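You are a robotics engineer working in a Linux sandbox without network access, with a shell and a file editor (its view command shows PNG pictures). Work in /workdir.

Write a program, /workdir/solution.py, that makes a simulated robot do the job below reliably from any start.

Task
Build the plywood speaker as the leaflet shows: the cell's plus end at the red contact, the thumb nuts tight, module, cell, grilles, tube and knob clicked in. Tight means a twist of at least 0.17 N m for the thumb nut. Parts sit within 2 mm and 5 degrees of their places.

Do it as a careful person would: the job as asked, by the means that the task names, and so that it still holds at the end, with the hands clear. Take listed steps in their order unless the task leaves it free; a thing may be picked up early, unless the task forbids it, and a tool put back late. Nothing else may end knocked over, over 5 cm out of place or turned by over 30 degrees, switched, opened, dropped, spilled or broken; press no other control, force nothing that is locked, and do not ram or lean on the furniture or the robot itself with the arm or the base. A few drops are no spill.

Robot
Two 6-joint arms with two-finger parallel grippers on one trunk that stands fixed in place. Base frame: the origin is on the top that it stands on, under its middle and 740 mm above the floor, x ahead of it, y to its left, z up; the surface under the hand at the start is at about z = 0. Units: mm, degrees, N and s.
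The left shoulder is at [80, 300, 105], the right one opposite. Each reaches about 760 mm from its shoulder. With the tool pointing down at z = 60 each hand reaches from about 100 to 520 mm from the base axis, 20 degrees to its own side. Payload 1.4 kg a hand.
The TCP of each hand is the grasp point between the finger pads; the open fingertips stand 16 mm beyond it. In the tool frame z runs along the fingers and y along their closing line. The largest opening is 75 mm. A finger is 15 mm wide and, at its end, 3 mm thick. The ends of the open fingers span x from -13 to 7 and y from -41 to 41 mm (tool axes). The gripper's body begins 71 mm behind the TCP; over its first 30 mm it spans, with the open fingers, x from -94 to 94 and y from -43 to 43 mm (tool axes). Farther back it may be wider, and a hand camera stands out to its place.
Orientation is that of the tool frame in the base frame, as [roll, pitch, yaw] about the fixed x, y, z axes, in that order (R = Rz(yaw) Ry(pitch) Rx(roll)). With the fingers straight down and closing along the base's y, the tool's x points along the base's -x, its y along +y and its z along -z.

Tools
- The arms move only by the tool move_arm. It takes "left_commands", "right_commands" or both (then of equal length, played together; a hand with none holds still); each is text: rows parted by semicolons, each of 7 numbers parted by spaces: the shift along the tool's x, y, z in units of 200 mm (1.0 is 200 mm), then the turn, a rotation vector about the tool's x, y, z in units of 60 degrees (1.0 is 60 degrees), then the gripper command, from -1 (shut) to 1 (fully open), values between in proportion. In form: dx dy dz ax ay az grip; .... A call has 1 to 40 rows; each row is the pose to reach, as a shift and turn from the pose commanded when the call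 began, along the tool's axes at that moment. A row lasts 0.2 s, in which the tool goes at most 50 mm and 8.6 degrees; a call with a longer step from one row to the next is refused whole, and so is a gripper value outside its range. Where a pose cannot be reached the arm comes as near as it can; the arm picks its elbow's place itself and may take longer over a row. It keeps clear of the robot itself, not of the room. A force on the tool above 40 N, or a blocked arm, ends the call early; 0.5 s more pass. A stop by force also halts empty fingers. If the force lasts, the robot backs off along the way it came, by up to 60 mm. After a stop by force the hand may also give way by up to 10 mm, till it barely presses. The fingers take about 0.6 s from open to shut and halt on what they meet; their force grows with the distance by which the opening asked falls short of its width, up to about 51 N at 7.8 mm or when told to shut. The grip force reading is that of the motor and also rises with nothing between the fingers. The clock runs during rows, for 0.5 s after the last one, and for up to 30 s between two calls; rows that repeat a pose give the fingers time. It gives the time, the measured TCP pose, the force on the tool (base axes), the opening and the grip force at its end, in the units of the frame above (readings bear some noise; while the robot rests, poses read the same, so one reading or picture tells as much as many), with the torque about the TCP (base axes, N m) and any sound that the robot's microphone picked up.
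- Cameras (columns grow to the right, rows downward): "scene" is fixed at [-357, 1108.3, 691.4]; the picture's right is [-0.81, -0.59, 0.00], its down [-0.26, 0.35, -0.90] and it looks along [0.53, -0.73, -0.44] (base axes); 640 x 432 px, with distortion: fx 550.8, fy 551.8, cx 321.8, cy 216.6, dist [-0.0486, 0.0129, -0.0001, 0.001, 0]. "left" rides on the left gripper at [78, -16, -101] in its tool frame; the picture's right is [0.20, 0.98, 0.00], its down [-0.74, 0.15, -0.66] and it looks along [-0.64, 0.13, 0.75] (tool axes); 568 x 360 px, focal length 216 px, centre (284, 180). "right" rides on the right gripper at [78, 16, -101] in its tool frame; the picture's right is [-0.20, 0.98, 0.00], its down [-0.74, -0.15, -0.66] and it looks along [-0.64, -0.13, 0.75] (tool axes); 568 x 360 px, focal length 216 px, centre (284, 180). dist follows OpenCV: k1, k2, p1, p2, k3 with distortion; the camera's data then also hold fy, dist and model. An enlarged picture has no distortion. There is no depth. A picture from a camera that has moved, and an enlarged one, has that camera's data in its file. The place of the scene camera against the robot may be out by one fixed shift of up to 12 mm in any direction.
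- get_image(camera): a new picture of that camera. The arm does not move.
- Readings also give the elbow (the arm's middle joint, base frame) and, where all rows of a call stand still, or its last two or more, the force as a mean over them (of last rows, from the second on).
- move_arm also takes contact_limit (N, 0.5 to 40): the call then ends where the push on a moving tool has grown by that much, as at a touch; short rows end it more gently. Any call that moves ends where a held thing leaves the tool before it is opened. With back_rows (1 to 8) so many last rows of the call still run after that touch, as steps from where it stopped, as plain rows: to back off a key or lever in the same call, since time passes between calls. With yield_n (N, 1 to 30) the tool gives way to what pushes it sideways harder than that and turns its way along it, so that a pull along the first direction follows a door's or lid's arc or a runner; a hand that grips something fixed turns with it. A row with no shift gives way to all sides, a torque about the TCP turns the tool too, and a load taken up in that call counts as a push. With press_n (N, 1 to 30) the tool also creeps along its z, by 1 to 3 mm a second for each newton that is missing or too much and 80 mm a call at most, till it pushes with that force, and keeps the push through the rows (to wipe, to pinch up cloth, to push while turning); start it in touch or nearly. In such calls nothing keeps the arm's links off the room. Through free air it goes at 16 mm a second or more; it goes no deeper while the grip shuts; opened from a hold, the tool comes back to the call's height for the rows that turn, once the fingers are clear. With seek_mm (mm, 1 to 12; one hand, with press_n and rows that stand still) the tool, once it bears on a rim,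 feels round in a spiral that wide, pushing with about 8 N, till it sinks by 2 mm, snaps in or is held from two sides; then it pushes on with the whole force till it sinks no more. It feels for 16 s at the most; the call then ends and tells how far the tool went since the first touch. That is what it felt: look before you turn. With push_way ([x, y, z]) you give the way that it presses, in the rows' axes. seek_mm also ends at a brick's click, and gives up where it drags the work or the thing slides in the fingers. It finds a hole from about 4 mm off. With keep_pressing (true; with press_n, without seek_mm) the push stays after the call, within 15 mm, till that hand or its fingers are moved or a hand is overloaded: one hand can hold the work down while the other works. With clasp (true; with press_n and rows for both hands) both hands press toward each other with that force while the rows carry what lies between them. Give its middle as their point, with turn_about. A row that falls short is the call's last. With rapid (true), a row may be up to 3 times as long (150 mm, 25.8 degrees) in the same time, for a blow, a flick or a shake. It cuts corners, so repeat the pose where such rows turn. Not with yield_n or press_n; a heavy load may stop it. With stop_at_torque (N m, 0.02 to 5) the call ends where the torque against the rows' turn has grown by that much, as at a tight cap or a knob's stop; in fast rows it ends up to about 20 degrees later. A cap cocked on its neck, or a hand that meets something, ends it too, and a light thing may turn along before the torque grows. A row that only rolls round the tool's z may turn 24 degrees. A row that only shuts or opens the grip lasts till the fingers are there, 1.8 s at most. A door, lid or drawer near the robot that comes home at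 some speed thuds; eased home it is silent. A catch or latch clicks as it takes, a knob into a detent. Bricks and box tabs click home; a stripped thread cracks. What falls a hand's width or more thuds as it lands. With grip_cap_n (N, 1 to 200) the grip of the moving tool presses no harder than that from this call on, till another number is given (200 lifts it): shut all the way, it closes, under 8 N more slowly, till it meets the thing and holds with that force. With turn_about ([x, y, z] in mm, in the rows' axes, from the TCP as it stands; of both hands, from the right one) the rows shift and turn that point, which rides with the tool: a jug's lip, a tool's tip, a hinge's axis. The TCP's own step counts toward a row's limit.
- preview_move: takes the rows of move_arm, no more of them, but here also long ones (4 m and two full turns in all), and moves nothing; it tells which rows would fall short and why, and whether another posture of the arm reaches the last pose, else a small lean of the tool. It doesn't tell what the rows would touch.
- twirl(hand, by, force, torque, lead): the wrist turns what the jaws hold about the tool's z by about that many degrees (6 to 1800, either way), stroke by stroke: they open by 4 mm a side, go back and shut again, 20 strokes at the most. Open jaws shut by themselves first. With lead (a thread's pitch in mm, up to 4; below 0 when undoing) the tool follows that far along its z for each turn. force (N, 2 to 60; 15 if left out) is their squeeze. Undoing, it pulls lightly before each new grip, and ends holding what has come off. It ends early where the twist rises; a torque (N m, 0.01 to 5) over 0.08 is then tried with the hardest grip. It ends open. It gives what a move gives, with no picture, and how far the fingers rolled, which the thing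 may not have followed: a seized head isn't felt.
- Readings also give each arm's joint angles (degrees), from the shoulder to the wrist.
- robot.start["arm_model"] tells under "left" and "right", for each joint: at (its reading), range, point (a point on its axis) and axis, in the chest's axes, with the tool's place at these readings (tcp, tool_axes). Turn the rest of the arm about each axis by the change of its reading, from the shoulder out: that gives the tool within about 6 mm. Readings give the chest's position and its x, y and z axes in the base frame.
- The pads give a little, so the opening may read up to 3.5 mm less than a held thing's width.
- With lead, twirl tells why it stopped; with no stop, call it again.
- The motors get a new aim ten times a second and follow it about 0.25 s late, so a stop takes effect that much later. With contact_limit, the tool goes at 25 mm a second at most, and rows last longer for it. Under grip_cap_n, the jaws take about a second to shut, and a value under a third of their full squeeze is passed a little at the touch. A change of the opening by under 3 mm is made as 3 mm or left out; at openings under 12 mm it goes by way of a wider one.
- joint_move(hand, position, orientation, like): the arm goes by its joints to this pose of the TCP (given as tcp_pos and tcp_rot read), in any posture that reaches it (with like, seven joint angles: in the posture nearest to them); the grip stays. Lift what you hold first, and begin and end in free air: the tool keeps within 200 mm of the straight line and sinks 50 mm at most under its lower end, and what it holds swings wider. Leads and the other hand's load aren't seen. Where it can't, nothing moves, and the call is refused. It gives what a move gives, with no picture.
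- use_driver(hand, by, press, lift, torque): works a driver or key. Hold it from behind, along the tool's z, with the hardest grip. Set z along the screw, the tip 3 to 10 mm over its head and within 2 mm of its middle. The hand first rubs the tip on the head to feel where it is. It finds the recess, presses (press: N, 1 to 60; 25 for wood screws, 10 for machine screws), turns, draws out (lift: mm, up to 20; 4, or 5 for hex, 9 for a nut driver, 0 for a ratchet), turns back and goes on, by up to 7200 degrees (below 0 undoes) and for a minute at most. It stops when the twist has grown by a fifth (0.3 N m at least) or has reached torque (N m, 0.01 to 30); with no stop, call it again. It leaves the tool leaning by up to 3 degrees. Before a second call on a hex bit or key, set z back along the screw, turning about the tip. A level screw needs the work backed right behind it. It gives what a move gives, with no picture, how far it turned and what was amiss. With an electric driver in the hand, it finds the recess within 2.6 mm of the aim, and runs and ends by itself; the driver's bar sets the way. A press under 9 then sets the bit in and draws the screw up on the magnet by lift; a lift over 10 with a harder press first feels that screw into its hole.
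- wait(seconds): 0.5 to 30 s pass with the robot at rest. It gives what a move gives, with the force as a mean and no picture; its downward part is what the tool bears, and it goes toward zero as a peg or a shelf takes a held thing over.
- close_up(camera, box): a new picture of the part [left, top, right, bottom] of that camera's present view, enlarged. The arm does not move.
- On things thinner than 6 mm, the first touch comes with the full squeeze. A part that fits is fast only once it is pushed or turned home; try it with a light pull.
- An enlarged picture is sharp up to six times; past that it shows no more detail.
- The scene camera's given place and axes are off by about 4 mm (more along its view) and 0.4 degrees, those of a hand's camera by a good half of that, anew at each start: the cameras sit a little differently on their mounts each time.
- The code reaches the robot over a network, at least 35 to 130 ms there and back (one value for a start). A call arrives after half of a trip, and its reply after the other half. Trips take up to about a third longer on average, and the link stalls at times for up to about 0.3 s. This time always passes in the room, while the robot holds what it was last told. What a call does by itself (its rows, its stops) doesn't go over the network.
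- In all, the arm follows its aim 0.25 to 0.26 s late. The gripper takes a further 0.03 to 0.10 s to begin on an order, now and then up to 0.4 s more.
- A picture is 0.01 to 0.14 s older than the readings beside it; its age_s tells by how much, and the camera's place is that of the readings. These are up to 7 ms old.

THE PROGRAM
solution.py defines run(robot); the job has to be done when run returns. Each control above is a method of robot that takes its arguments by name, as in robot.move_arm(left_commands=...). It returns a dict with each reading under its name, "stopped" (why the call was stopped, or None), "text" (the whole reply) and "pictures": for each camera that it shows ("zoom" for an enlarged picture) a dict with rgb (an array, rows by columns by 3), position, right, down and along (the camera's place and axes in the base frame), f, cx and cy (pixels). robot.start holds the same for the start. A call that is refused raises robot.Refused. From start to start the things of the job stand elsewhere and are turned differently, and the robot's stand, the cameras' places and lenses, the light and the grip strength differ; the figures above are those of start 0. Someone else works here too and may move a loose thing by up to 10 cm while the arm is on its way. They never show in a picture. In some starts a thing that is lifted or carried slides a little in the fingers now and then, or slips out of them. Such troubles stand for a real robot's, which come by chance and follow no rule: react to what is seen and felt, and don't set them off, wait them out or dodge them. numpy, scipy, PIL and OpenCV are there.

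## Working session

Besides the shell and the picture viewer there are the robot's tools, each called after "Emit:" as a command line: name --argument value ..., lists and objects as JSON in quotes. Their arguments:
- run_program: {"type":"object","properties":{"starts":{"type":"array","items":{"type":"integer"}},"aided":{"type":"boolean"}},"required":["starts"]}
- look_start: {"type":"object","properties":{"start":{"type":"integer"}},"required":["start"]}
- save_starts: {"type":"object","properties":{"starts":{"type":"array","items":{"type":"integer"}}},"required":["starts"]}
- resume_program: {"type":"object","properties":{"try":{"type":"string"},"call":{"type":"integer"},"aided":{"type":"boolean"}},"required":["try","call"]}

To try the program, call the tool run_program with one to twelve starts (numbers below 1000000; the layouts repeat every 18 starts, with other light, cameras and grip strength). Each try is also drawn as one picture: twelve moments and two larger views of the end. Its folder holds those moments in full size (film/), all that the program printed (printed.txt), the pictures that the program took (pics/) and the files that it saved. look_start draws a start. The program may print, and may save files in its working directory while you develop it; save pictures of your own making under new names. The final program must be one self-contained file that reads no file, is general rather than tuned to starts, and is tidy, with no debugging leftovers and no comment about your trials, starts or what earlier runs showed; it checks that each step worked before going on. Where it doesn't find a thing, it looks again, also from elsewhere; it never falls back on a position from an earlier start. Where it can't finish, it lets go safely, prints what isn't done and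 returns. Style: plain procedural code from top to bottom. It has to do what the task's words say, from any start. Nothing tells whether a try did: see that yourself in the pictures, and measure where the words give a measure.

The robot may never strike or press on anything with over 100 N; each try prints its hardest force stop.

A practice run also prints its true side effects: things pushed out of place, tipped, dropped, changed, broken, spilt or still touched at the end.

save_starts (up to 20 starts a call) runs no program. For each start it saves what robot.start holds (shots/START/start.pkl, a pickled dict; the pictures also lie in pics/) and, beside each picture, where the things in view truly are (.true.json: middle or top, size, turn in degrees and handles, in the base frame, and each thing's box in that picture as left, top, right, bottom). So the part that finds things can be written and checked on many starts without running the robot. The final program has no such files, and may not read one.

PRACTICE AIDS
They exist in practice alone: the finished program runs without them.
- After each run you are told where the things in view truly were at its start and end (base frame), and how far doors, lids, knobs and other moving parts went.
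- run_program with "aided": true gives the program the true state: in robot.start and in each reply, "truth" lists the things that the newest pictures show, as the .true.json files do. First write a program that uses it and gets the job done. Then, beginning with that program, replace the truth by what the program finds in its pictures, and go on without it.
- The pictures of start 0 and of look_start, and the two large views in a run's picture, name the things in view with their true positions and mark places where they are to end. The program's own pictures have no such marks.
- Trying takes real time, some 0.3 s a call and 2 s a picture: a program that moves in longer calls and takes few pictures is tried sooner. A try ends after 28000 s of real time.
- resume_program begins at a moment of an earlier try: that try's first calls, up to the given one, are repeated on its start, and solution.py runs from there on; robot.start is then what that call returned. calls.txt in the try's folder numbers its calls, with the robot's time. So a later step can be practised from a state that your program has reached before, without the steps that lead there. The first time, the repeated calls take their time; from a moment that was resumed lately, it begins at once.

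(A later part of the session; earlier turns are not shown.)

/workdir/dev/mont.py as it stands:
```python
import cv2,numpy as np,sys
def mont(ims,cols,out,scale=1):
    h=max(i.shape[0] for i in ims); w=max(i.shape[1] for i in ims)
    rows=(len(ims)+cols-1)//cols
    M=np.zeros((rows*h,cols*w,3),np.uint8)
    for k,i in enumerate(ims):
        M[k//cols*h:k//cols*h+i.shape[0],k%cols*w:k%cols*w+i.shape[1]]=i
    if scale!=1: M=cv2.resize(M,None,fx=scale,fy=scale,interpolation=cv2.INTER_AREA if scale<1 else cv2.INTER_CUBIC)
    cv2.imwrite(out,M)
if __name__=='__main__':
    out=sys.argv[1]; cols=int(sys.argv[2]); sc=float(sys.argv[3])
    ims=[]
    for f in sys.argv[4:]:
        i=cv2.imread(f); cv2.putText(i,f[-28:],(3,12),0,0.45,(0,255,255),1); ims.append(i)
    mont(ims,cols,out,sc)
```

```bash
cd /workdir; d=$(ls -d runs/* | tail -1); cat $d/printed.txt; ls $d/pics | wc -l;  ls $d/pics | head -20
```

```text
/workdir/runs/004_start10 ['.link', 'solution.py', 'printed.txt', 'pics'] 2
0.46578001976013184
t: 0.8
left_tcp_pos: [397.3, 295.2, 114.0]
left_tcp_rot: [-179.5, -0.7, -179.8]
left_ft_force: [-0.1, -0.8, 0.2]
left_mean force: [0.17, 0.03, 0.04]
left_moment: [-0.02, 0.03, 0.02]
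left_finger_gap: 75.0
left_finger_force: 0.1
left_joint angles: [0.5, 25.2, 0.0, 76.3, 79.2, 89.5, 0.7]
left_elbow: [192.0, 299.3, 344.1]
right_tcp_pos: [398.1, -294.7, 121.7]
right_tcp_rot: [179.3, -1.1, -179.1]
right_ft_force: [-0.3, 0.3, 0.5]
right_mean force: [-0.1, 0.26, -0.1]
right_moment: [0.0, -0.01, 0.02]
right_finger_gap: 75.0
right_finger_force: 0.0
right_joint angles: [0.6, 25.9, 0.0, 73.6, 81.6, 89.3, -0.4]
right_elbow: [194.9, -299.2, 343.0]
left joints allow a turn about the tool's z of: [120.0, -120.0]
chest position: [-0.2, -0.2, 105.1]
chest axes: [[1.0, 0.0, 0.0], [0.0, 1.0, 0.0], [0.0, 0.0, 1.0]]
still 0.8 [397.3, 295.2, 114.0] [-179.5, -0.7, -179.8] [0.5, 25.2, 0.0, 76.3, 79.2, 89.5, 0.7] [-0.1, -0.8, 0.2] [-0.02, 0.03, 0.02] None []
0.10328149795532227
{'stopped': None, 'text': 'left hand would fall short: row 1 (row 1: joint 4 at its end (1 is at the shoulder); short by 165.0 mm and 0.0 degrees; no clear posture reaches the last pose from here)', 'left hand would fall short': 'row 1 (row 1: joint 4 at its end (1 is at the shoulder); short by 165.0 mm and 0.0 degrees; no clear posture reaches the last pose from here)', 'pictures': {}}
0.7514238357543945
t: 2.1
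left_tcp_pos: [263.2, 126.1, 150.7]
left_tcp_rot: [-179.3, 0.9, 149.2]
left_ft_force: [1.5, -0.4, 1.1]
left_moment: [-0.03, -0.02, -0.02]
left_finger_gap: 75.0
left_finger_force: 0.0
left_joint angles: [38.9, 7.8, 0.0, 90.3, 81.0, 89.5, 8.1]
left_elbow: [103.0, 264.9, 367.1]
right_tcp_pos: [398.0, -294.8, 121.7]
right_tcp_rot: [179.3, -1.1, -179.1]
right_ft_force: [-0.5, 0.2, -0.1]
right_moment: [0.0, -0.03, 0.01]
right_finger_gap: 75.0
right_finger_force: 0.1
right_joint angles: [0.6, 25.9, 0.0, 73.6, 81.6, 89.3, -0.4]
right_elbow: [194.9, -299.2, 343.0]
chest position: [-0.2, -0.2, 105.1]
chest axes: [[1.0, 0.0, 0.0], [0.0, 1.0, 0.0], [0.0, 0.0, 1.0]]
jm 2.1 [263.2, 126.1, 150.7] [-179.3, 0.9, 149.2] [38.9, 7.8, 0.0, 90.3, 81.0, 89.5, 8.1] [1.5, -0.4, 1.1] [-0.03, -0.02, -0.02] None []
0.36249661445617676
taken
0.8665556907653809
wait 3.7 [262.5, 126.2, 150.5] [-179.4, 0.8, 149.6] [39.0, 7.8, 0.0, 90.3, 81.0, 89.6, 8.6] [2.0, -1.6, 1.3] [-0.04, 0.0, -0.04] None []
ax0 1 0.48 4.5 [260.9, 127.0, 148.8] [-179.5, 0.3, 149.7] [39.0, 7.8, 0.0, 90.8, 81.0, 89.6, 8.7] [2.7, -1.7, 1.2] [-0.08, 0.01, -0.02] None []
ax0 1 0.46 5.2 [260.0, 128.0, 148.6] [-179.5, 0.2, 149.8] [39.0, 7.6, 0.0, 91.1, 81.1, 89.6, 8.7] [1.6, -1.8, 1.1] [-0.05, 0.01, -0.05] None []
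ax0 1 0.66 6.0 [257.3, 129.5, 148.1] [-179.6, 0.0, 149.7] [39.1, 7.0, 0.0, 91.9, 81.0, 89.6, 8.8] [1.9, -1.9, 1.2] [-0.05, 0.03, -0.04] None []
ax0 1 0.47 6.7 [255.2, 130.7, 148.2] [-179.5, 0.0, 149.8] [39.1, 6.6, 0.0, 92.3, 81.0, 89.6, 8.9] [2.5, -1.1, 1.2] [-0.01, -0.02, -0.02] None []
ax0 1 0.49 7.5 [253.4, 131.9, 148.8] [-179.5, 0.1, 149.9] [39.2, 6.0, 0.0, 92.8, 81.0, 89.6, 9.0] [2.6, -1.8, 1.0] [-0.05, 0.04, -0.01] None []
ax0 -1 0.47 8.3 [253.6, 132.0, 148.8] [-179.5, 0.1, 149.9] [39.1, 6.0, 0.0, 92.8, 81.0, 89.6, 9.1] [1.4, -1.1, 0.9] [-0.03, 0.01, -0.05] None []
ax0 -1 0.44 9.0 [253.9, 132.3, 148.7] [-179.5, 0.1, 150.0] [39.0, 6.1, 0.0, 92.8, 81.0, 89.6, 9.1] [0.2, -0.4, 0.6] [-0.04, 0.04, -0.02] None []
ax0 -1 0.46 9.8 [254.3, 132.3, 148.9] [-179.6, 0.0, 150.1] [39.0, 6.1, 0.0, 92.7, 81.0, 89.6, 9.1] [-0.8, 0.8, -1.0] [0.01, 0.04, 0.01] None []
ax0 -1 0.45 10.6 [254.5, 132.4, 148.9] [-179.6, 0.0, 150.1] [38.9, 6.1, 0.0, 92.7, 81.0, 89.6, 9.0] [-2.0, 1.6, -2.1] [-0.07, 0.0, -0.04] None []
ax0 -1 0.61 11.3 [257.1, 130.1, 149.1] [-179.5, 0.2, 150.1] [38.9, 6.8, 0.0, 91.9, 81.1, 89.6, 9.0] [-2.3, 1.5, -2.7] [-0.04, -0.01, -0.04] None []
ax1 1 0.41 12.1 [258.0, 130.8, 149.7] [-179.6, 0.0, 150.2] [38.8, 7.0, 0.0, 91.6, 81.4, 89.6, 9.0] [-2.8, 1.9, -1.1] [-0.02, 0.02, 0.04] None []
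ax1 1 0.45 12.9 [259.1, 132.4, 149.7] [-179.6, 0.0, 150.4] [38.3, 7.0, 0.0, 91.5, 81.4, 89.6, 8.7] [-1.8, 0.5, -1.2] [-0.03, 0.0, 0.01] None []
ax1 1 0.46 13.6 [260.1, 133.6, 149.8] [-179.6, 0.0, 150.4] [38.0, 7.0, 0.0, 91.5, 81.4, 89.6, 8.4] [-1.3, 0.3, -1.4] [-0.01, 0.03, 0.01] None []
ax1 1 0.47 14.4 [261.5, 135.3, 149.7] [-179.6, 0.0, 150.3] [37.6, 7.0, 0.0, 91.5, 81.4, 89.6, 8.0] [-1.2, -0.7, 0.0] [-0.01, 0.01, 0.03] None []
ax1 1 0.48 15.2 [263.1, 137.6, 149.7] [-179.6, 0.0, 150.4] [37.2, 7.0, 0.0, 91.5, 81.4, 89.6, 7.5] [-1.5, 0.4, -0.2] [-0.02, -0.06, 0.03] None []
ax1 -1 0.49 15.9 [262.8, 137.1, 149.8] [-179.6, 0.0, 150.2] [37.3, 7.0, 0.0, 91.5, 81.4, 89.6, 7.5] [-0.9, 0.5, -1.1] [0.0, 0.0, 0.04] None []
ax1 -1 0.64 16.7 [262.1, 136.1, 149.8] [-179.6, 0.0, 150.1] [37.5, 7.0, 0.0, 91.5, 81.4, 89.6, 7.5] [-0.5, 1.5, -0.8] [0.01, -0.02, 0.02] None []
ax1 -1 0.48 17.4 [261.1, 135.1, 150.0] [-179.6, 0.0, 149.9] [37.8, 7.0, 0.0, 91.5, 81.5, 89.6, 7.7] [-2.3, 2.3, -1.7] [-0.09, -0.02, -0.04] None []
ax1 -1 0.46 18.2 [259.9, 133.6, 149.9] [-179.6, 0.0, 149.9] [38.2, 7.0, 0.0, 91.5, 81.4, 89.6, 8.0] [-0.5, 1.4, -1.6] [-0.02, 0.02, -0.06] None []
ax1 -1 0.46 19.0 [259.2, 132.3, 150.2] [-179.6, 0.0, 149.9] [38.4, 7.0, 0.0, 91.5, 81.4, 89.6, 8.3] [-1.7, 1.9, -0.5] [-0.01, -0.02, -0.03] None []
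ax2 1 0.44 19.7 [259.3, 132.2, 150.1] [-179.6, 0.0, 149.9] [38.4, 7.0, 0.0, 91.5, 81.4, 89.6, 8.3] [-0.6, 1.7, -0.2] [-0.01, 0.01, 0.0] None []
ax2 1 0.45 20.5 [259.4, 132.0, 150.1] [-179.5, 0.1, 149.9] [38.4, 7.0, 0.0, 91.5, 81.4, 89.6, 8.4] [-0.3, -0.5, 0.8] [-0.01, 0.03, -0.01] None []
ax2 1 0.46 21.3 [260.1, 131.2, 148.6] [-179.5, 0.3, 149.9] [38.4, 7.0, 0.0, 91.7, 80.9, 89.6, 8.4] [1.0, 0.0, 1.4] [0.0, 0.03, -0.03] None []
ax2 1 0.70 22.0 [260.6, 130.9, 147.2] [-179.5, 0.5, 149.9] [38.4, 7.0, 0.0, 92.0, 80.5, 89.6, 8.4] [0.1, -0.3, 1.7] [0.01, 0.05, -0.03] None []
ax2 1 0.50 22.8 [261.0, 130.8, 145.3] [-179.5, 0.5, 149.9] [38.5, 7.0, 0.0, 92.5, 80.0, 89.6, 8.4] [0.8, -0.2, 1.5] [0.01, 0.03, -0.01] None []
ax2 -1 0.52 23.6 [261.0, 130.7, 144.9] [-179.5, 0.5, 149.9] [38.5, 7.0, 0.0, 92.6, 79.9, 89.6, 8.4] [0.2, -0.1, 0.3] [-0.04, -0.01, -0.05] None []
ax2 -1 0.43 24.3 [260.3, 130.3, 144.9] [-179.5, 0.4, 149.9] [38.6, 7.0, 0.0, 92.5, 79.9, 89.6, 8.5] [-1.3, 2.1, -2.0] [0.01, -0.01, -0.03] None []
ax2 -1 0.44 25.1 [259.1, 131.1, 145.0] [-179.5, 0.1, 149.9] [38.6, 7.0, 0.0, 92.5, 80.3, 89.6, 8.5] [-2.4, 2.3, -1.9] [-0.01, 0.03, -0.03] None []
ax2 -1 0.46 25.8 [258.8, 131.1, 146.8] [-179.6, 0.1, 149.9] [38.6, 7.0, 0.0, 92.2, 80.7, 89.6, 8.5] [-1.7, 2.0, -2.0] [-0.04, 0.01, -0.02] None []
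ax2 -1 0.42 26.6 [258.9, 131.2, 148.8] [-179.6, 0.1, 149.9] [38.6, 7.1, 0.0, 91.6, 81.2, 89.6, 8.5] [-1.4, 2.8, -1.4] [-0.05, -0.01, -0.05] None []
8
000_left.json
000_left.png
000_right.json
000_right.png
000_scene.json
000_scene.png
004_left.json
004_left.png
```

```bash
cd /workdir; mkdir -p src; cat > dev/kin.py <<'E'
import numpy as np
from scipy.spatial.transform import Rotation
SIDE={'left':1,'right':-1}
def rx(a):
    c,s=np.cos(np.radians(a)),np.sin(np.radians(a)); return np.array([[1,0,0],[0,c,-s],[0,s,c]])
def ry(a):
    c,s=np.cos(np.radians(a)),np.sin(np.radians(a)); return np.array([[c,0,s],[0,1,0],[-s,0,c]])
def rz(a):
    c,s=np.cos(np.radians(a)),np.sin(np.radians(a)); return np.array([[c,-s,0],[s,c,0],[0,0,1]])
def pose(R=None,p=(0,0,0)):
    T=np.eye(4)
    if R is not None: T[:3,:3]=R
    T[:3,3]=p; return T
inv=np.linalg.inv
DOWN=np.diag([-1.,1,-1])
L=dict(w=74.0,tx=44.0,tz=166.2)
def fk(h,q):
    s=SIDE[h]; A=rz(-s*q[0]); p=q[1]+q[2]+q[3]-180
    W=np.array([60,300*s,105.])+A@(np.array([20,0,0])+ry(q[1])@[0,0,264]+ry(q[1]+q[2])@[-60,0,245]+ry(p)@[0,0,-L['w']])
    R=A@ry(p)@rx(s*(q[4]-90))@rz(s*q[5])@DOWN
    return pose(R,W+R@[L['tx'],0,L['tz']])
def ik(h,T):
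    s=SIDE[h]; R=T[:3,:3]; W=T[:3,3]-R@[L['tx'],0,L['tz']]-[60,300*s,105.]
    az=np.degrees(np.arctan2(W[1],W[0])); M=rz(-az)@R@DOWN
    p=np.degrees(np.arctan2(M[0,2],M[2,2])); b=-np.degrees(np.arcsin(np.clip(M[1,2],-1,1))); c=np.degrees(np.arctan2(M[1,0],M[1,1]))
    v=rz(-az)@W-[20,0,0]-ry(p)@[0,0,-L['w']]
    l2=np.hypot(60,245); d=np.hypot(v[0],v[2]); ce=(d*d-264**2-l2**2)/(2*264*l2)
    if abs(ce)>1: return None
    e=np.arccos(ce); q2=np.degrees(np.arctan2(v[0],v[2])-np.arctan2(l2*np.sin(e),264+l2*ce)); q3=np.degrees(e+np.arctan2(60,245))
    return np.array([-s*az,q2,q3,p+180-q2-q3,90+s*b,s*c])
def rpose(r,h):
    return pose(Rotation.from_euler('xyz',r[h+'_tcp_rot'],degrees=True).as_matrix(),r[h+'_tcp_pos'])
def rq(r,h):
    return np.delete(np.array(r[h+'_joint angles'],float),2)
def row(T0,T,g):
    D=inv(T0)@T
    return ' '.join('%.6f'%v for v in [*(D[:3,3]/200),*(Rotation.from_matrix(D[:3,:3]).as_rotvec(degrees=True)/60),g])
def tool(p,yaw=0,tilt=0,roll=0):
    return pose(rz(yaw)@ry(-tilt)@rx(roll)@DOWN,p)
E
cd dev; python3 - <<'E'
import pickle,re,numpy as np
from kin import *
np.set_printoptions(precision=2,suppress=True,linewidth=150)
E=[]
for s in range(18):
    d=pickle.load(open(f'../shots/{s}/start.pkl','rb'))
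    for h in SIDE:
        m=d['arm_model'][h]
        q=np.delete(m['at'],2); T=fk(h,q); Tr=rpose(d,h)
        p=d['pictures'][h]; C=pose(np.array([p['right'],p['down'],p['along']]).T,p['position'])
        X=inv(Tr)@C
        if s<5: print(h,T[:3,3]-m['tcp']-[0,0,105],(inv(T)@Tr)[:3,3],ik(h,Tr)-q,X[:3,3],Rotation.from_matrix(X[:3,:3]).as_rotvec(degrees=True),d['chest position'])
E
```

```text
left [ 0.  -0.   0.1] [-0.1  0.   0.1] [ 0.01  0.04 -0.04  0.01  0.   -0.03] [  78.69  -16.54 -100.93] [-34.29 -27.89  74.72] [0.0, 0.0, 105.0]
right [-0.05  0.    0.02] [-0.24 -0.   -0.19] [ 0.01  0.06 -0.13  0.06  0.02 -0.02] [ 78.6   17.01 -99.5 ] [-29.38 -36.18  96.9 ] [0.0, 0.0, 105.0]
left [-0.01  0.02  0.06] [-0.12 -0.02  0.06] [ 0.02  0.05 -0.05  0.03  0.04  0.06] [  78.52  -16.05 -100.99] [-34.32 -28.1   74.68] [0.1, 0.1, 105.0]
right [ 0.05 -0.03  0.04] [-0.16 -0.07  0.13] [-0.04  0.02  0.   -0.04 -0.05  0.  ] [ 78.03  17.04 -99.94] [-29.47 -36.34  96.72] [0.1, 0.1, 105.0]
left [ 0.03 -0.    0.11] [ 0.03 -0.1   0.01] [ 0.03  0.01 -0.    0.01  0.05  0.06] [  78.17  -16.29 -101.05] [-34.28 -28.02  74.8 ] [-0.1, -0.0, 105.0]
right [0.05 0.01 0.05] [ 0.05 -0.11  0.05] [ 0.   -0.02  0.04 -0.03  0.03 -0.04] [ 79.09  16.64 -99.5 ] [-29.49 -36.23  96.97] [-0.1, -0.0, 105.0]
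left [-0.03 -0.07  0.1 ] [ 0.07 -0.03 -0.  ] [-0.02 -0.03  0.04 -0.02 -0.05 -0.01] [  77.89  -16.67 -101.  ] [-34.39 -27.87  74.73] [0.1, 0.1, 105.0]
right [0.04 0.05 0.08] [ 0.14 -0.05  0.08] [ 0.   -0.05  0.08 -0.05  0.03  0.03] [ 78.99  16.12 -99.88] [-29.52 -36.12  96.82] [0.1, 0.1, 105.0]
left [0.02 0.06 0.08] [-0.08 -0.15  0.28] [ 0.04 -0.01  0.08 -0.1   0.03  0.05] [  77.55  -15.91 -101.57] [-34.27 -27.94  74.72] [0.0, 0.0, 105.0]
right [ 0.01 -0.01  0.05] [-0.09  0.01  0.05] [ 0.02  0.01 -0.01 -0.01  0.02 -0.02] [ 78.68  15.14 -99.42] [-29.46 -36.23  96.87] [0.0, 0.0, 105.0]
```

```bash
cd /workdir; cat > dev/ex.py <<'E'
import numpy as np, pickle, cv2, time
from kin import *
class X:
    def __init__(s,robot):
        s.robot=robot; s.r=robot.start; s.cmd={}; s.g={'left':1,'right':1}; s.log=[]
    def sync(s,h,T):
        s.r=s.robot.joint_move(hand=h,position=list(map(float,T[:3,3])),orientation=list(map(float,Rotation.from_matrix(T[:3,:3]).as_euler('xyz',degrees=True)))); s.cmd[h]=T
    def path(s,h,Ts,**kw):
        while Ts:
            c=Ts[:40]; Ts=Ts[40:]
            s.r=s.robot.move_arm(**{h+'_commands':';'.join(row(s.cmd[h],T,s.g[h]) for T in c)},**kw); s.cmd[h]=c[-1]
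            if s.r['stopped']: print('STOP',s.r['stopped'])
    def line(s,h,T,step=35,**kw):
        A=s.cmd[h]; rv=Rotation.from_matrix(A[:3,:3].T@T[:3,:3]).as_rotvec(degrees=True)
        n=int(max(np.linalg.norm(T[:3,3]-A[:3,3])/step,np.linalg.norm(rv)/8))+1
        s.path(h,[pose(A[:3,:3]@Rotation.from_rotvec(rv*k/n,degrees=True).as_matrix(),A[:3,3]+(T[:3,3]-A[:3,3])*k/n) for k in range(1,n+1)]+[T],**kw)
    def mosaic(s,h,name,n=3):
        tiles=[]
        for j in range(n):
            for i in range(n):
                tiles.append(s.robot.close_up(camera=h,box=[568*i/n,360*j/n,568*(i+1)/n,360*(j+1)/n])['pictures']['zoom'])
        F=216*n; big=np.zeros((360*n,568*n,3),np.uint8)
        for t in tiles:
            k=F/t['f']; M=np.array([[k,0,284*n-k*t['cx']+0.5*k-0.5],[0,k,180*n-k*t['cy']+0.5*k-0.5]])
            cv2.warpAffine(t['rgb'],M,(568*n,360*n),big,cv2.INTER_LINEAR,cv2.BORDER_TRANSPARENT)
        p=dict(tiles[0]); p.update(rgb=big,f=F,cx=284*n,cy=180*n,reading={k:v for k,v in s.r.items() if k not in('pictures','text')},hand=h)
        pickle.dump(p,open(name+'.pkl','wb')); cv2.imwrite(name+'.png',big[...,::-1])
        print(name,tiles[0]['rgb'].shape,[(t['f'],t['cx'],t['cy']) for t in tiles[:2]])
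E
cat > solution.py <<'E'
import sys; sys.path.insert(0,'/workdir/dev')
from ex import *
def run(robot):
    x=X(robot)
    x.sync('left',tool([370,295,140])); x.sync('right',tool([370,-295,140]))
    views=[('left',[260,-27,140],0,10),('left',[215,-30,120],-90,0),('left',[240,40,130],-50,0),('left',[235,178,95],0,0),('left',[200,140,95],-80,0),('left',[410,175,90],0,15),('left',[310,140,110],-80,0),('left',[400,0,110],-30,25),('left',[200,270,100],0,0),('left',[370,295,140],0,0),
           ('right',[215,-10,120],90,0),('right',[160,-27,130],150,0),('right',[330,-235,70],0,0),('right',[420,-232,60],0,10),('right',[250,-240,70],0,0),('right',[400,-60,90],40,25)]
    for k,(h,p,yaw,tilt) in enumerate(views):
        T=tool(p,yaw,tilt); print(k,ik(h,T))
        U=x.cmd[h].copy(); U[2,3]=max(U[2,3],130); x.line(h,U)
        U=T.copy(); U[2,3]=max(U[2,3],130); x.line(h,U); x.line(h,T)
        print(x.r[h+'_tcp_pos'],x.r[h+'_tcp_rot'])
        x.mosaic(h,'m%02d'%k)
E
```

```text
(no output)
```

Emit:
run_program --starts '[1]'

```text
start 1: the program ran to its end; ended at 100 s after 194 calls; force stops 0; side effects: none; picture: runs/005_start1/film.png
truly, at the start (base frame, mm): speaker cabinet middle [210.0, -27.0, 49.0], turned -90.0 degrees; speaker front panel middle [360.0, -27.0, 24.0], turned -90.0 degrees; partition middle [290.0, 173.0, 34.0], turned -90.0 degrees; loudspeaker driver middle [398.0, 173.0, 28.0], turned -90.0 degrees; partition middle [290.0, 233.0, 34.0], turned -90.0 degrees; loudspeaker driver middle [438.0, 286.0, 28.0], turned -133.0 degrees; amplifier module middle [180.0, 178.0, 39.0], turned -90.0 degrees; rechargeable cell middle [143.0, 279.0, 20.0], turned 110.0 degrees; thumb nut middle [178.0, -190.0, 19.0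], turned 67.0 degrees; thumb nut middle [230.0, -227.0, 19.0], turned -90.0 degrees; thumb nut middle [146.0, -265.0, 19.0], turned 126.0 degrees; thumb nut middle [212.0, -279.0, 19.0], turned -180.0 degrees; grille middle [390.0, -232.0, 16.0], turned -90.0 degrees; grille middle [416.0, -345.0, 16.0], turned 65.0 degrees; bass tube middle [300.0, -232.0, 26.0], turned -90.0 degrees; round knob middle [300.0, -302.0, 19.0], turned -90.0 degrees
truly, at the end (base frame, mm): speaker cabinet middle [210.0, -27.0, 49.0], turned -90.0 degrees; speaker front panel middle [360.0, -27.0, 24.0], turned -90.0 degrees; partition middle [290.0, 173.0, 34.0], turned -90.0 degrees; loudspeaker driver middle [398.0, 173.0, 28.0], turned -90.0 degrees; partition middle [290.0, 233.0, 34.0], turned -90.0 degrees; loudspeaker driver middle [438.0, 286.0, 28.0], turned -133.0 degrees; amplifier module middle [180.0, 178.0, 39.0], turned -90.0 degrees; rechargeable cell middle [143.0, 279.0, 20.0], turned 110.0 degrees; thumb nut middle [178.0, -190.0, 19.0], turned 67.0 degrees; thumb nut middle [230.0, -227.0, 19.0], turned -90.0 degrees; thumb nut middle [146.0, -265.0, 19.0], turned 126.0 degrees; thumb nut middle [212.0, -279.0, 19.0], turned -180.0 degrees; grille middle [416.0, -345.0, 16.0], turned 65.0 degrees; bass tube middle [300.0, -232.0, 26.0], turned -90.0 degrees; project board middle [290.0, -27.0, 12.0], turned -90.0 degrees; leaflet middle [577.0, -47.0, 133.0], turned -87.0 degrees
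]
[240.4, 39.4, 126.8] [179.5, -0.7, 129.2]
m02 (360, 568, 3) [(648.0, 852.0, 540.0), (647.8, 284.0, 539.8)]
3 [ 29.12120126  -4.20791699 115.50637496  68.70154203  90.
  29.12120126]
[235.3, 178.6, 97.1] [179.5, 0.0, 178.9]
m03 (360, 568, 3) [(648.0, 852.0, 540.0), (647.8, 284.0, 539.8)]
4 [ 54.01632404  -4.07816949 115.38652395  68.69164554  90.
 -25.98367596]
[200.8, 141.5, 96.9] [179.9, -0.2, 101.2]
m04 (360, 568, 3) [(648.0, 852.0, 540.0), (647.8, 284.0, 539.8)]
5 [19.68056184 18.053324   90.78549614 57.00114209 95.00047493 19.05910216]
[407.3, 171.8, 97.8] [-179.3, 15.3, 178.9]
m05 (360, 568, 3) [(648.0, 852.0, 540.0), (647.8, 284.0, 539.8)]
6 [ 38.28072693  12.31159825  94.34169968  73.34670207  90.
 -41.71927307]
[311.5, 141.9, 108.0] [-179.6, -1.1, 101.0]
m06 (360, 568, 3) [(648.0, 852.0, 540.0), (647.8, 284.0, 539.8)]
7 [42.23685364 27.25048954 74.95151998 53.29861755 95.1391804  11.12034429]
[398.8, 1.9, 118.0] [-179.6, 25.1, 149.5]
m07 (360, 568, 3) [(648.0, 852.0, 540.0), (647.8, 284.0, 539.8)]
8 [  9.26022153 -18.87079602 125.95209074  72.91870528  90.
   9.26022153]
[199.6, 270.2, 101.6] [179.4, -0.1, -179.8]
m08 (360, 568, 3) [(648.0, 852.0, 540.0), (647.8, 284.0, 539.8)]
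9 [ 0.80920861 18.32339959 79.84394926 81.83265116 90.          0.80920861]
[367.9, 293.3, 139.7] [179.3, 0.4, -179.7]
m09 (360, 568, 3) [(648.0, 852.0, 540.0), (647.8, 284.0, 539.8)]
10 [ 65.10531226  21.35768325  80.28328576  78.35903099  90.
 -24.89468774]
[213.7, -10.4, 126.6] [-179.9, 0.9, -90.6]
m10 (360, 568, 3) [(648.0, 852.0, 540.0), (647.8, 284.0, 539.8)]
11 [ 78.15047424   6.35004538  96.77023477  76.87971985  90.
 -71.84952576]
[159.7, -26.5, 126.9] [178.9, -0.1, -30.8]
m11 (360, 568, 3) [(648.0, 852.0, 540.0), (647.8, 284.0, 539.8)]
12 [ 11.69540285  11.82307675 104.11323033  64.06369292  90.
  11.69540285]
[329.8, -235.0, 74.6] [-179.8, 0.3, -179.2]
m12 (360, 568, 3) [(648.0, 852.0, 540.0), (647.8, 284.0, 539.8)]
13 [10.29215673 22.2085988  91.87235458 56.07677992 91.77790352 10.13906383]
[418.0, -228.6, 68.1] [179.4, 10.6, 179.8]
m13 (360, 568, 3) [(648.0, 852.0, 540.0), (647.8, 284.0, 539.8)]
14 [ 14.38139459  -5.21153856 122.19785913  63.01367943  90.
  14.38139459]
[250.5, -241.6, 75.4] [-179.7, 0.4, -179.6]
m14 (360, 568, 3) [(648.0, 852.0, 540.0), (647.8, 284.0, 539.8)]
15 [34.8417844  18.59304255 91.74271419 44.75318198 87.82246329 -4.67718508]
[400.5, -61.2, 97.9] [-179.8, 25.5, -140.8]
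m15 (360, 568, 3) [(648.0, 852.0, 540.0), (647.8, 284.0, 539.8)]
```

```bash
cd /workdir/runs/005_start1; python3 ../../dev/mont.py ../../v/a.png 4 0.28 m??.png
```

```text
(no output)
```

View /workdir/v/a.png

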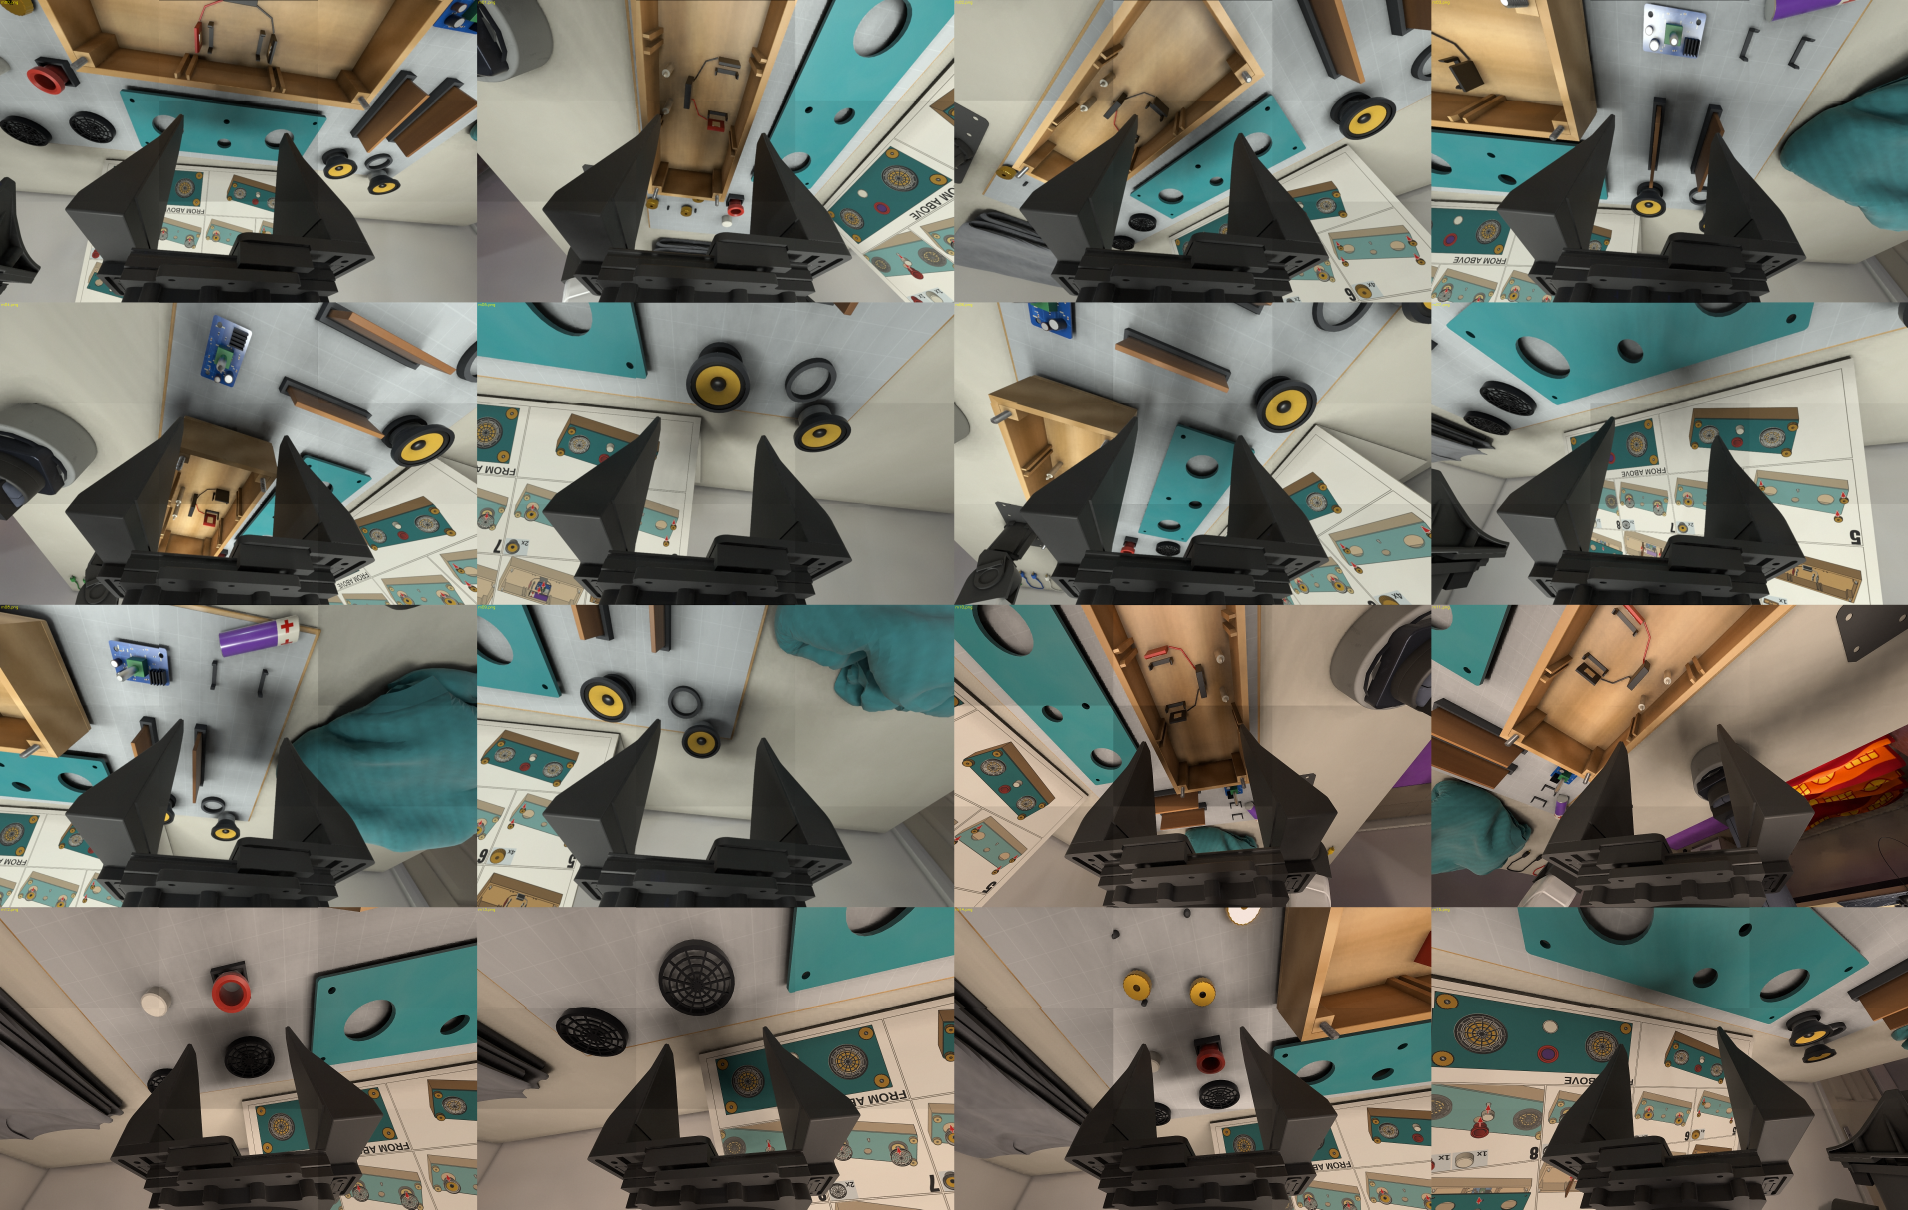

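```bash
cd /workdir; cat > dev/crop.py <<'E'
import cv2,sys,numpy as np
# crop.py out scale cols file:x0,y0,x1,y1 ...  (with coordinate ticks)
from mont import mont
out=sys.argv[1]; sc=float(sys.argv[2]); cols=int(sys.argv[3]); ims=[]
for a in sys.argv[4:]:
    f,b=a.split(':'); x0,y0,x1,y1=map(int,b.split(','))
    im=cv2.imread(f)[y0:y1,x0:x1]; im=(255*(im/255.)**0.7).astype(np.uint8)
    im=cv2.resize(im,None,fx=sc,fy=sc,interpolation=cv2.INTER_CUBIC)
    st=50 if sc>=1.5 else 100
    for x in range(-(-x0//st)*st,x1,st):
        cv2.line(im,(int((x-x0)*sc),0),(int((x-x0)*sc),6),(0,255,0)); cv2.putText(im,str(x),(int((x-x0)*sc)+2,16),0,0.35,(0,255,0))
    for y in range(-(-y0//st)*st,y1,st):
        cv2.line(im,(0,int((y-y0)*sc)),(6,int((y-y0)*sc)),(0,255,0)); cv2.putText(im,str(y),(8,int((y-y0)*sc)+4),0,0.35,(0,255,0))
    ims.append(im)
mont(ims,cols,out)
E
R=runs/005_start1; python3 dev/crop.py v/a.png 1.5 2 $R/m01.png:520,0,1120,760 $R/m10.png:640,0,1240,760
```

```text
(no output)
```

View /workdir/v/a.png

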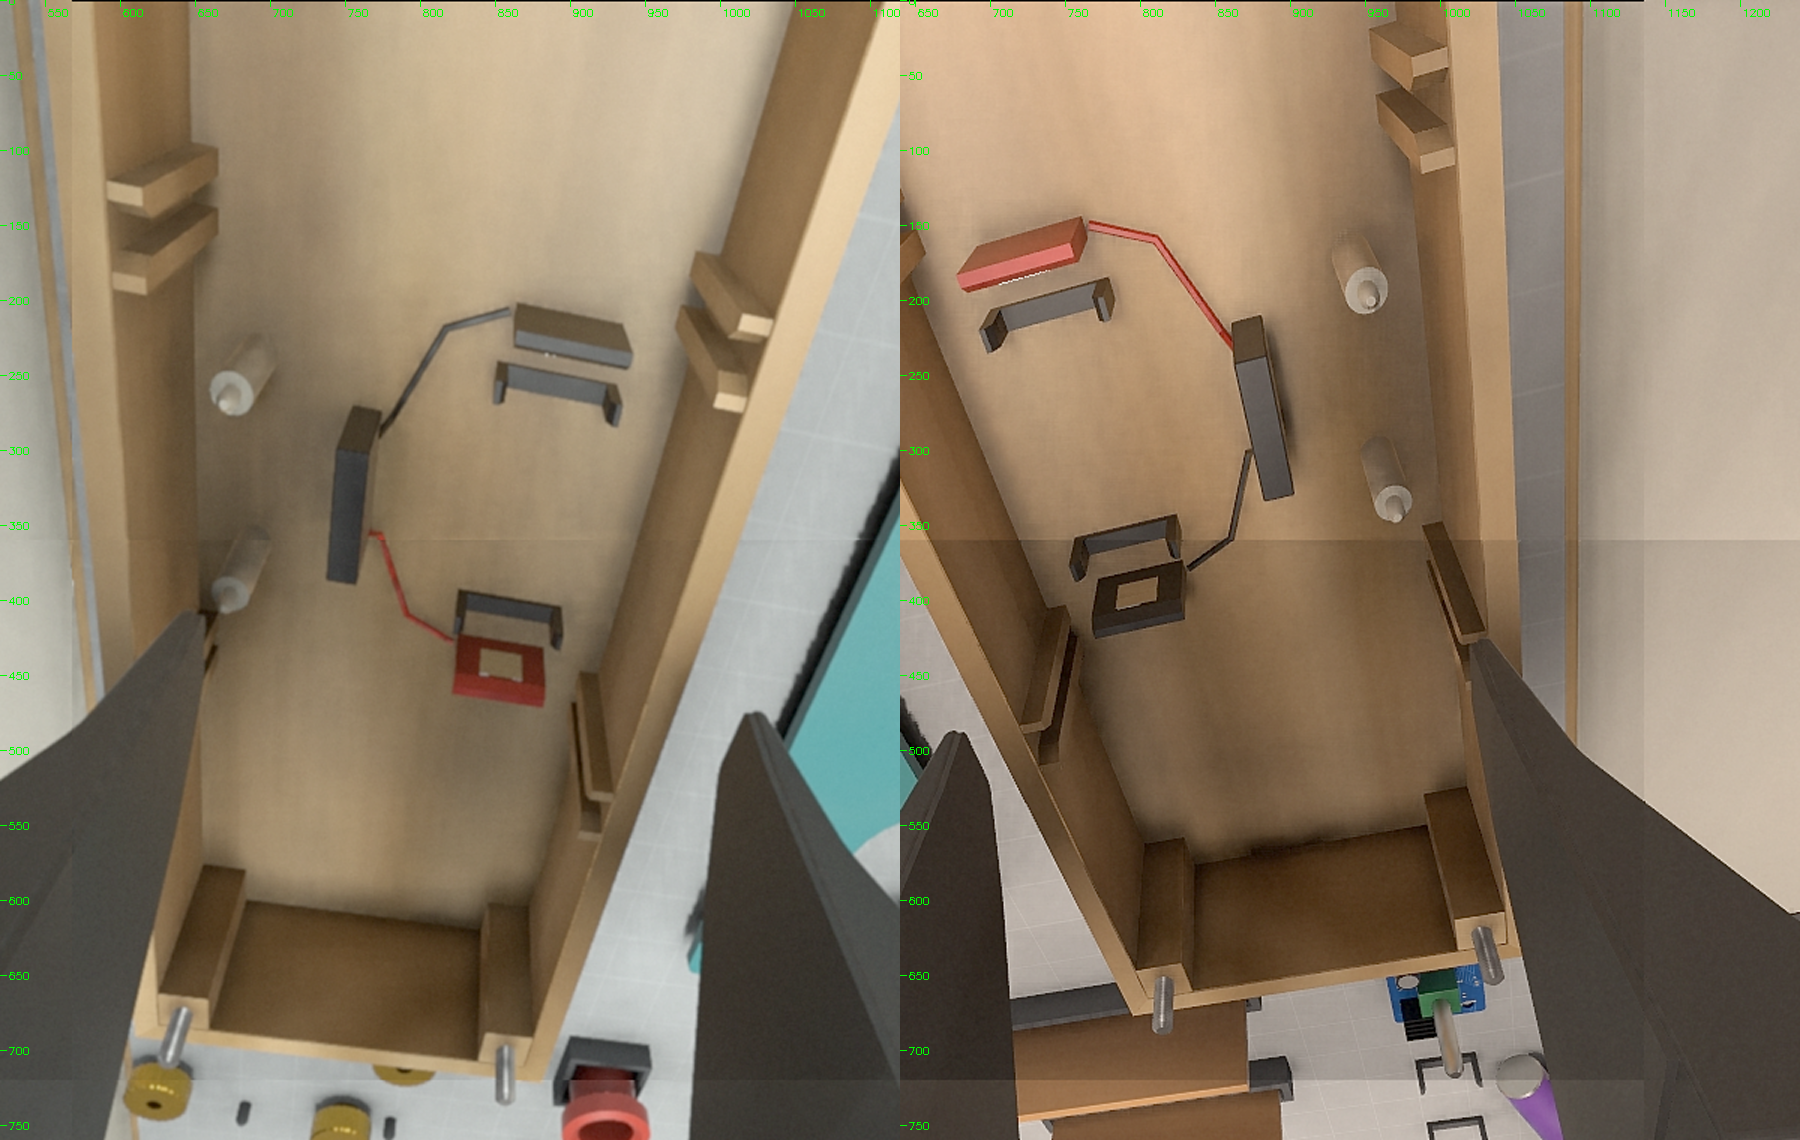

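```bash
cd /workdir
cat > dev/ba.py <<'E'
import pickle,numpy as np
from kin import *
from scipy.optimize import least_squares
np.set_printoptions(precision=2,suppress=True,linewidth=150)
P=dict(H=55,F=5,sx=123,sy=40,hx=15,hy0=-18,hy1=-12,hz=20,px=19,py=-35,pz=20,pt=26,cx0=34,cx1=37,cy0=10,cy1=32,cz=25,r0=40,r1=43,r2=50,r3=53,ry=41,rz=50,iy=47,ix=130,bx=118,by=35,bz=55,lead=0.)
def obs(p):
    g=type('o',(),p); A=[];B=[]
    A+=[((338,449),(-g.hx,g.hy0,g.hz)),((368,452),(-g.hx,g.hy1,g.hz)),((356,583),(g.hx,g.hy1,g.hz)),((327,580),(g.hx,g.hy0,g.hz))]
    A+=[((226,400),(-g.px,g.py,g.pt)),((231,393),(-g.px,g.py,g.pz)),((231,595),(g.px,g.py,g.pz))]
    A+=[((515,335),(-g.cx1,g.cy0,g.cz)),((631,354),(-g.cx1,g.cy1,g.cz)),((632,367),(-g.cx0,g.cy1,g.cz)),((514,348),(-g.cx0,g.cy0,g.cz))]
    A+=[((545,705),(g.cx1,g.cy1,g.cz)),((453,693),(g.cx1,g.cy0,g.cz))]
    A+=[((107,181),(-g.r3,-g.iy,g.rz)),((143,187),(-g.r3,-g.ry,g.rz)),((143,205),(-g.r2,-g.ry,g.rz)),((112,268),(-g.r1,-g.iy,g.rz)),((146,274),(-g.r1,-g.ry,g.rz)),((146,292),(-g.r0,-g.ry,g.rz))]
    A+=[((738,313),(-g.r3,g.ry,g.rz)),((772,318),(-g.r3,g.iy,g.rz)),((768,335),(-g.r2,g.iy,g.rz)),((717,391),(-g.r1,g.ry,g.rz)),((747,396),(-g.r1,g.iy,g.rz)),((743,411),(-g.r0,g.iy,g.rz))]
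    A+=[((168,1060),(g.sx,-g.sy,75)),((183,1013),(g.sx,-g.sy,g.bz)),((506,1098),(g.sx,g.sy,75)),((504,1050),(g.sx,g.sy,g.bz))]
    A+=[((163,993),(g.bx,-g.iy,g.bz)),((209,997),(g.bx,-g.by,g.bz)),((481,1045),(g.bx,g.by,g.bz)),((532,1048),(g.bx,g.iy,g.bz)),((545,1082),(135,52,g.H)),((209,1029),(g.ix,-g.by,g.bz))]
    A+=[((205,866),(g.bx,-g.iy,g.F)),((245,870),(g.bx,-g.by,g.F)),((488,903),(g.bx,g.by,g.F)),((529,905),(g.bx,g.iy,g.F))]
    B+=[((1236,362),(g.hx,g.hy1,g.hz)),((1267,355),(g.hx,g.hy0,g.hz)),((1293,494),(-g.hx,g.hy0,g.hz)),((1264,500),(-g.hx,g.hy1,g.hz))]
    B+=[((1366,289),(g.px,g.py,g.pz)),((1392,502),(-g.px,g.py,g.pz)),((1372,299),(g.px,g.py,g.pt)),((1396,514),(-g.px,g.py,g.pt))]
    B+=[((957,276),(g.cx1,g.cy1,g.cz)),((1075,246),(g.cx1,g.cy0,g.cz)),((1080,260),(g.cx0,g.cy0,g.cz)),((962,291),(g.cx0,g.cy1,g.cz)),((1184,618),(-g.cx1,g.cy0,g.cz)),((1096,637),(-g.cx1,g.cy1,g.cz))]
    B+=[((1411,54),(g.r3,-g.ry,g.rz)),((1445,47),(g.r3,-g.iy,g.rz)),((1448,66),(g.r2,-g.iy,g.rz)),((1419,153),(g.r1,-g.ry,g.rz)),((1453,147),(g.r1,-g.iy,g.rz)),((1455,165),(g.r0,-g.iy,g.rz))]
    B+=[((1162,981),(-g.sx,g.sy,g.bz)),((1163,1027),(-g.sx,g.sy,75)),((1482,931),(-g.sx,-g.sy,g.bz)),((1495,977),(-g.sx,-g.sy,75))]
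    B+=[((1137,969),(-g.bx,g.iy,g.bz)),((1185,962),(-g.bx,g.by,g.bz)),((1193,991),(-g.ix,g.by,g.bz)),((1455,919),(-g.bx,-g.by,g.bz)),((1501,912),(-g.bx,-g.iy,g.bz)),((1463,950),(-g.ix,-g.by,g.bz)),((1135,1015),(-135,52,g.H)),((1521,956),(-135,-52,g.H))]
    B+=[((1143,843),(-g.bx,g.iy,g.F)),((1184,838),(-g.bx,g.by,g.F)),((1425,794),(-g.bx,-g.by,g.F)),((1466,788),(-g.bx,-g.iy,g.F))]
    return [(np.array([a for a,_ in A])/1.5+[520,0],np.array([b for _,b in A],float)),((np.array([a for a,_ in B])-[900,0])/1.5+[640,0],np.array([b for _,b in B],float))]
pics=[pickle.load(open(f'../runs/005_start1/m{k}.pkl','rb')) for k in('01','10')]
cab=pose(rz(-90),[210,-27,11])
def cam(p): return pose(np.array([p['right'],p['down'],p['along']]).T,p['position'])
def dl(x): return pose(Rotation.from_rotvec(x[3:],degrees=True).as_matrix(),x[:3])
K=list(P)
def res(x):
    r=[]
    for k,(uv,X) in enumerate(obs(dict(zip(K,x[12:])))):
        T=inv(cam(pics[k])@dl(x[6*k:6*k+6]))@cab; Y=X@T[:3,:3].T+T[:3,3]
        r.append((Y[:,:2]/Y[:,2:]*648+[852,540]-uv).ravel())
    return np.concatenate(r+[0.001*(x[12:]-list(P.values()))])
s=least_squares(res,np.r_[np.zeros(12),list(P.values())],loss='soft_l1')
print(s.x[:12],{k:round(float(v),1) for k,v in zip(K,s.x[12:])},np.std(s.fun),np.abs(s.fun).max())
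E
cd dev; python3 ba.py
```

```text
[ 16.12   1.19  -7.46   1.19  -2.47   1.19   4.76  -1.65 -19.45  -0.6   -0.57   1.23] {'H': 69.1, 'F': 11.1, 'sx': 134.3, 'sy': 43.7, 'hx': 13.9, 'hy0': -16.9, 'hy1': -11.0, 'hz': 36.5, 'px': 20.6, 'py': -36.5, 'pz': 37.0, 'pt': 42.0, 'cx0': 36.6, 'cx1': 38.9, 'cy0': 12.7, 'cy1': 34.6, 'cz': 33.0, 'r0': 40.8, 'r1': 43.2, 'r2': 52.4, 'r3': 54.6, 'ry': 44.4, 'rz': 59.9, 'iy': 49.3, 'ix': 140.6, 'bx': 127.6, 'by': 37.0, 'bz': 59.9, 'lead': 0.0} 1.2375303219055585 8.25655915529353
```

```bash
cd /workdir/dev; sed -i 's/(135,52,g.H)/(135,52,g.bz)/; s/(-135,52,g.H)/(-135,52,g.bz)/; s/(-135,-52,g.H)/(-135,-52,g.bz)/' ba.py; python3 ba.py
```

```text
[14.47 -2.49  5.83  1.06 -2.51  1.16  4.27 -6.08 -6.14 -0.74 -0.54  1.25] {'H': 55.0, 'F': 16.4, 'sx': 123.0, 'sy': 40.1, 'hx': 12.8, 'hy0': -15.5, 'hy1': -10.1, 'hz': 38.7, 'px': 19.0, 'py': -33.7, 'pz': 39.2, 'pt': 43.7, 'cx0': 33.8, 'cx1': 35.9, 'cy0': 11.7, 'cy1': 31.9, 'cz': 35.5, 'r0': 37.8, 'r1': 40.0, 'r2': 48.5, 'r3': 50.5, 'ry': 40.8, 'rz': 60.6, 'iy': 45.3, 'ix': 128.8, 'bx': 116.8, 'by': 33.9, 'bz': 61.2, 'lead': 0.0} 1.2943420148884037 8.123713694378011
```

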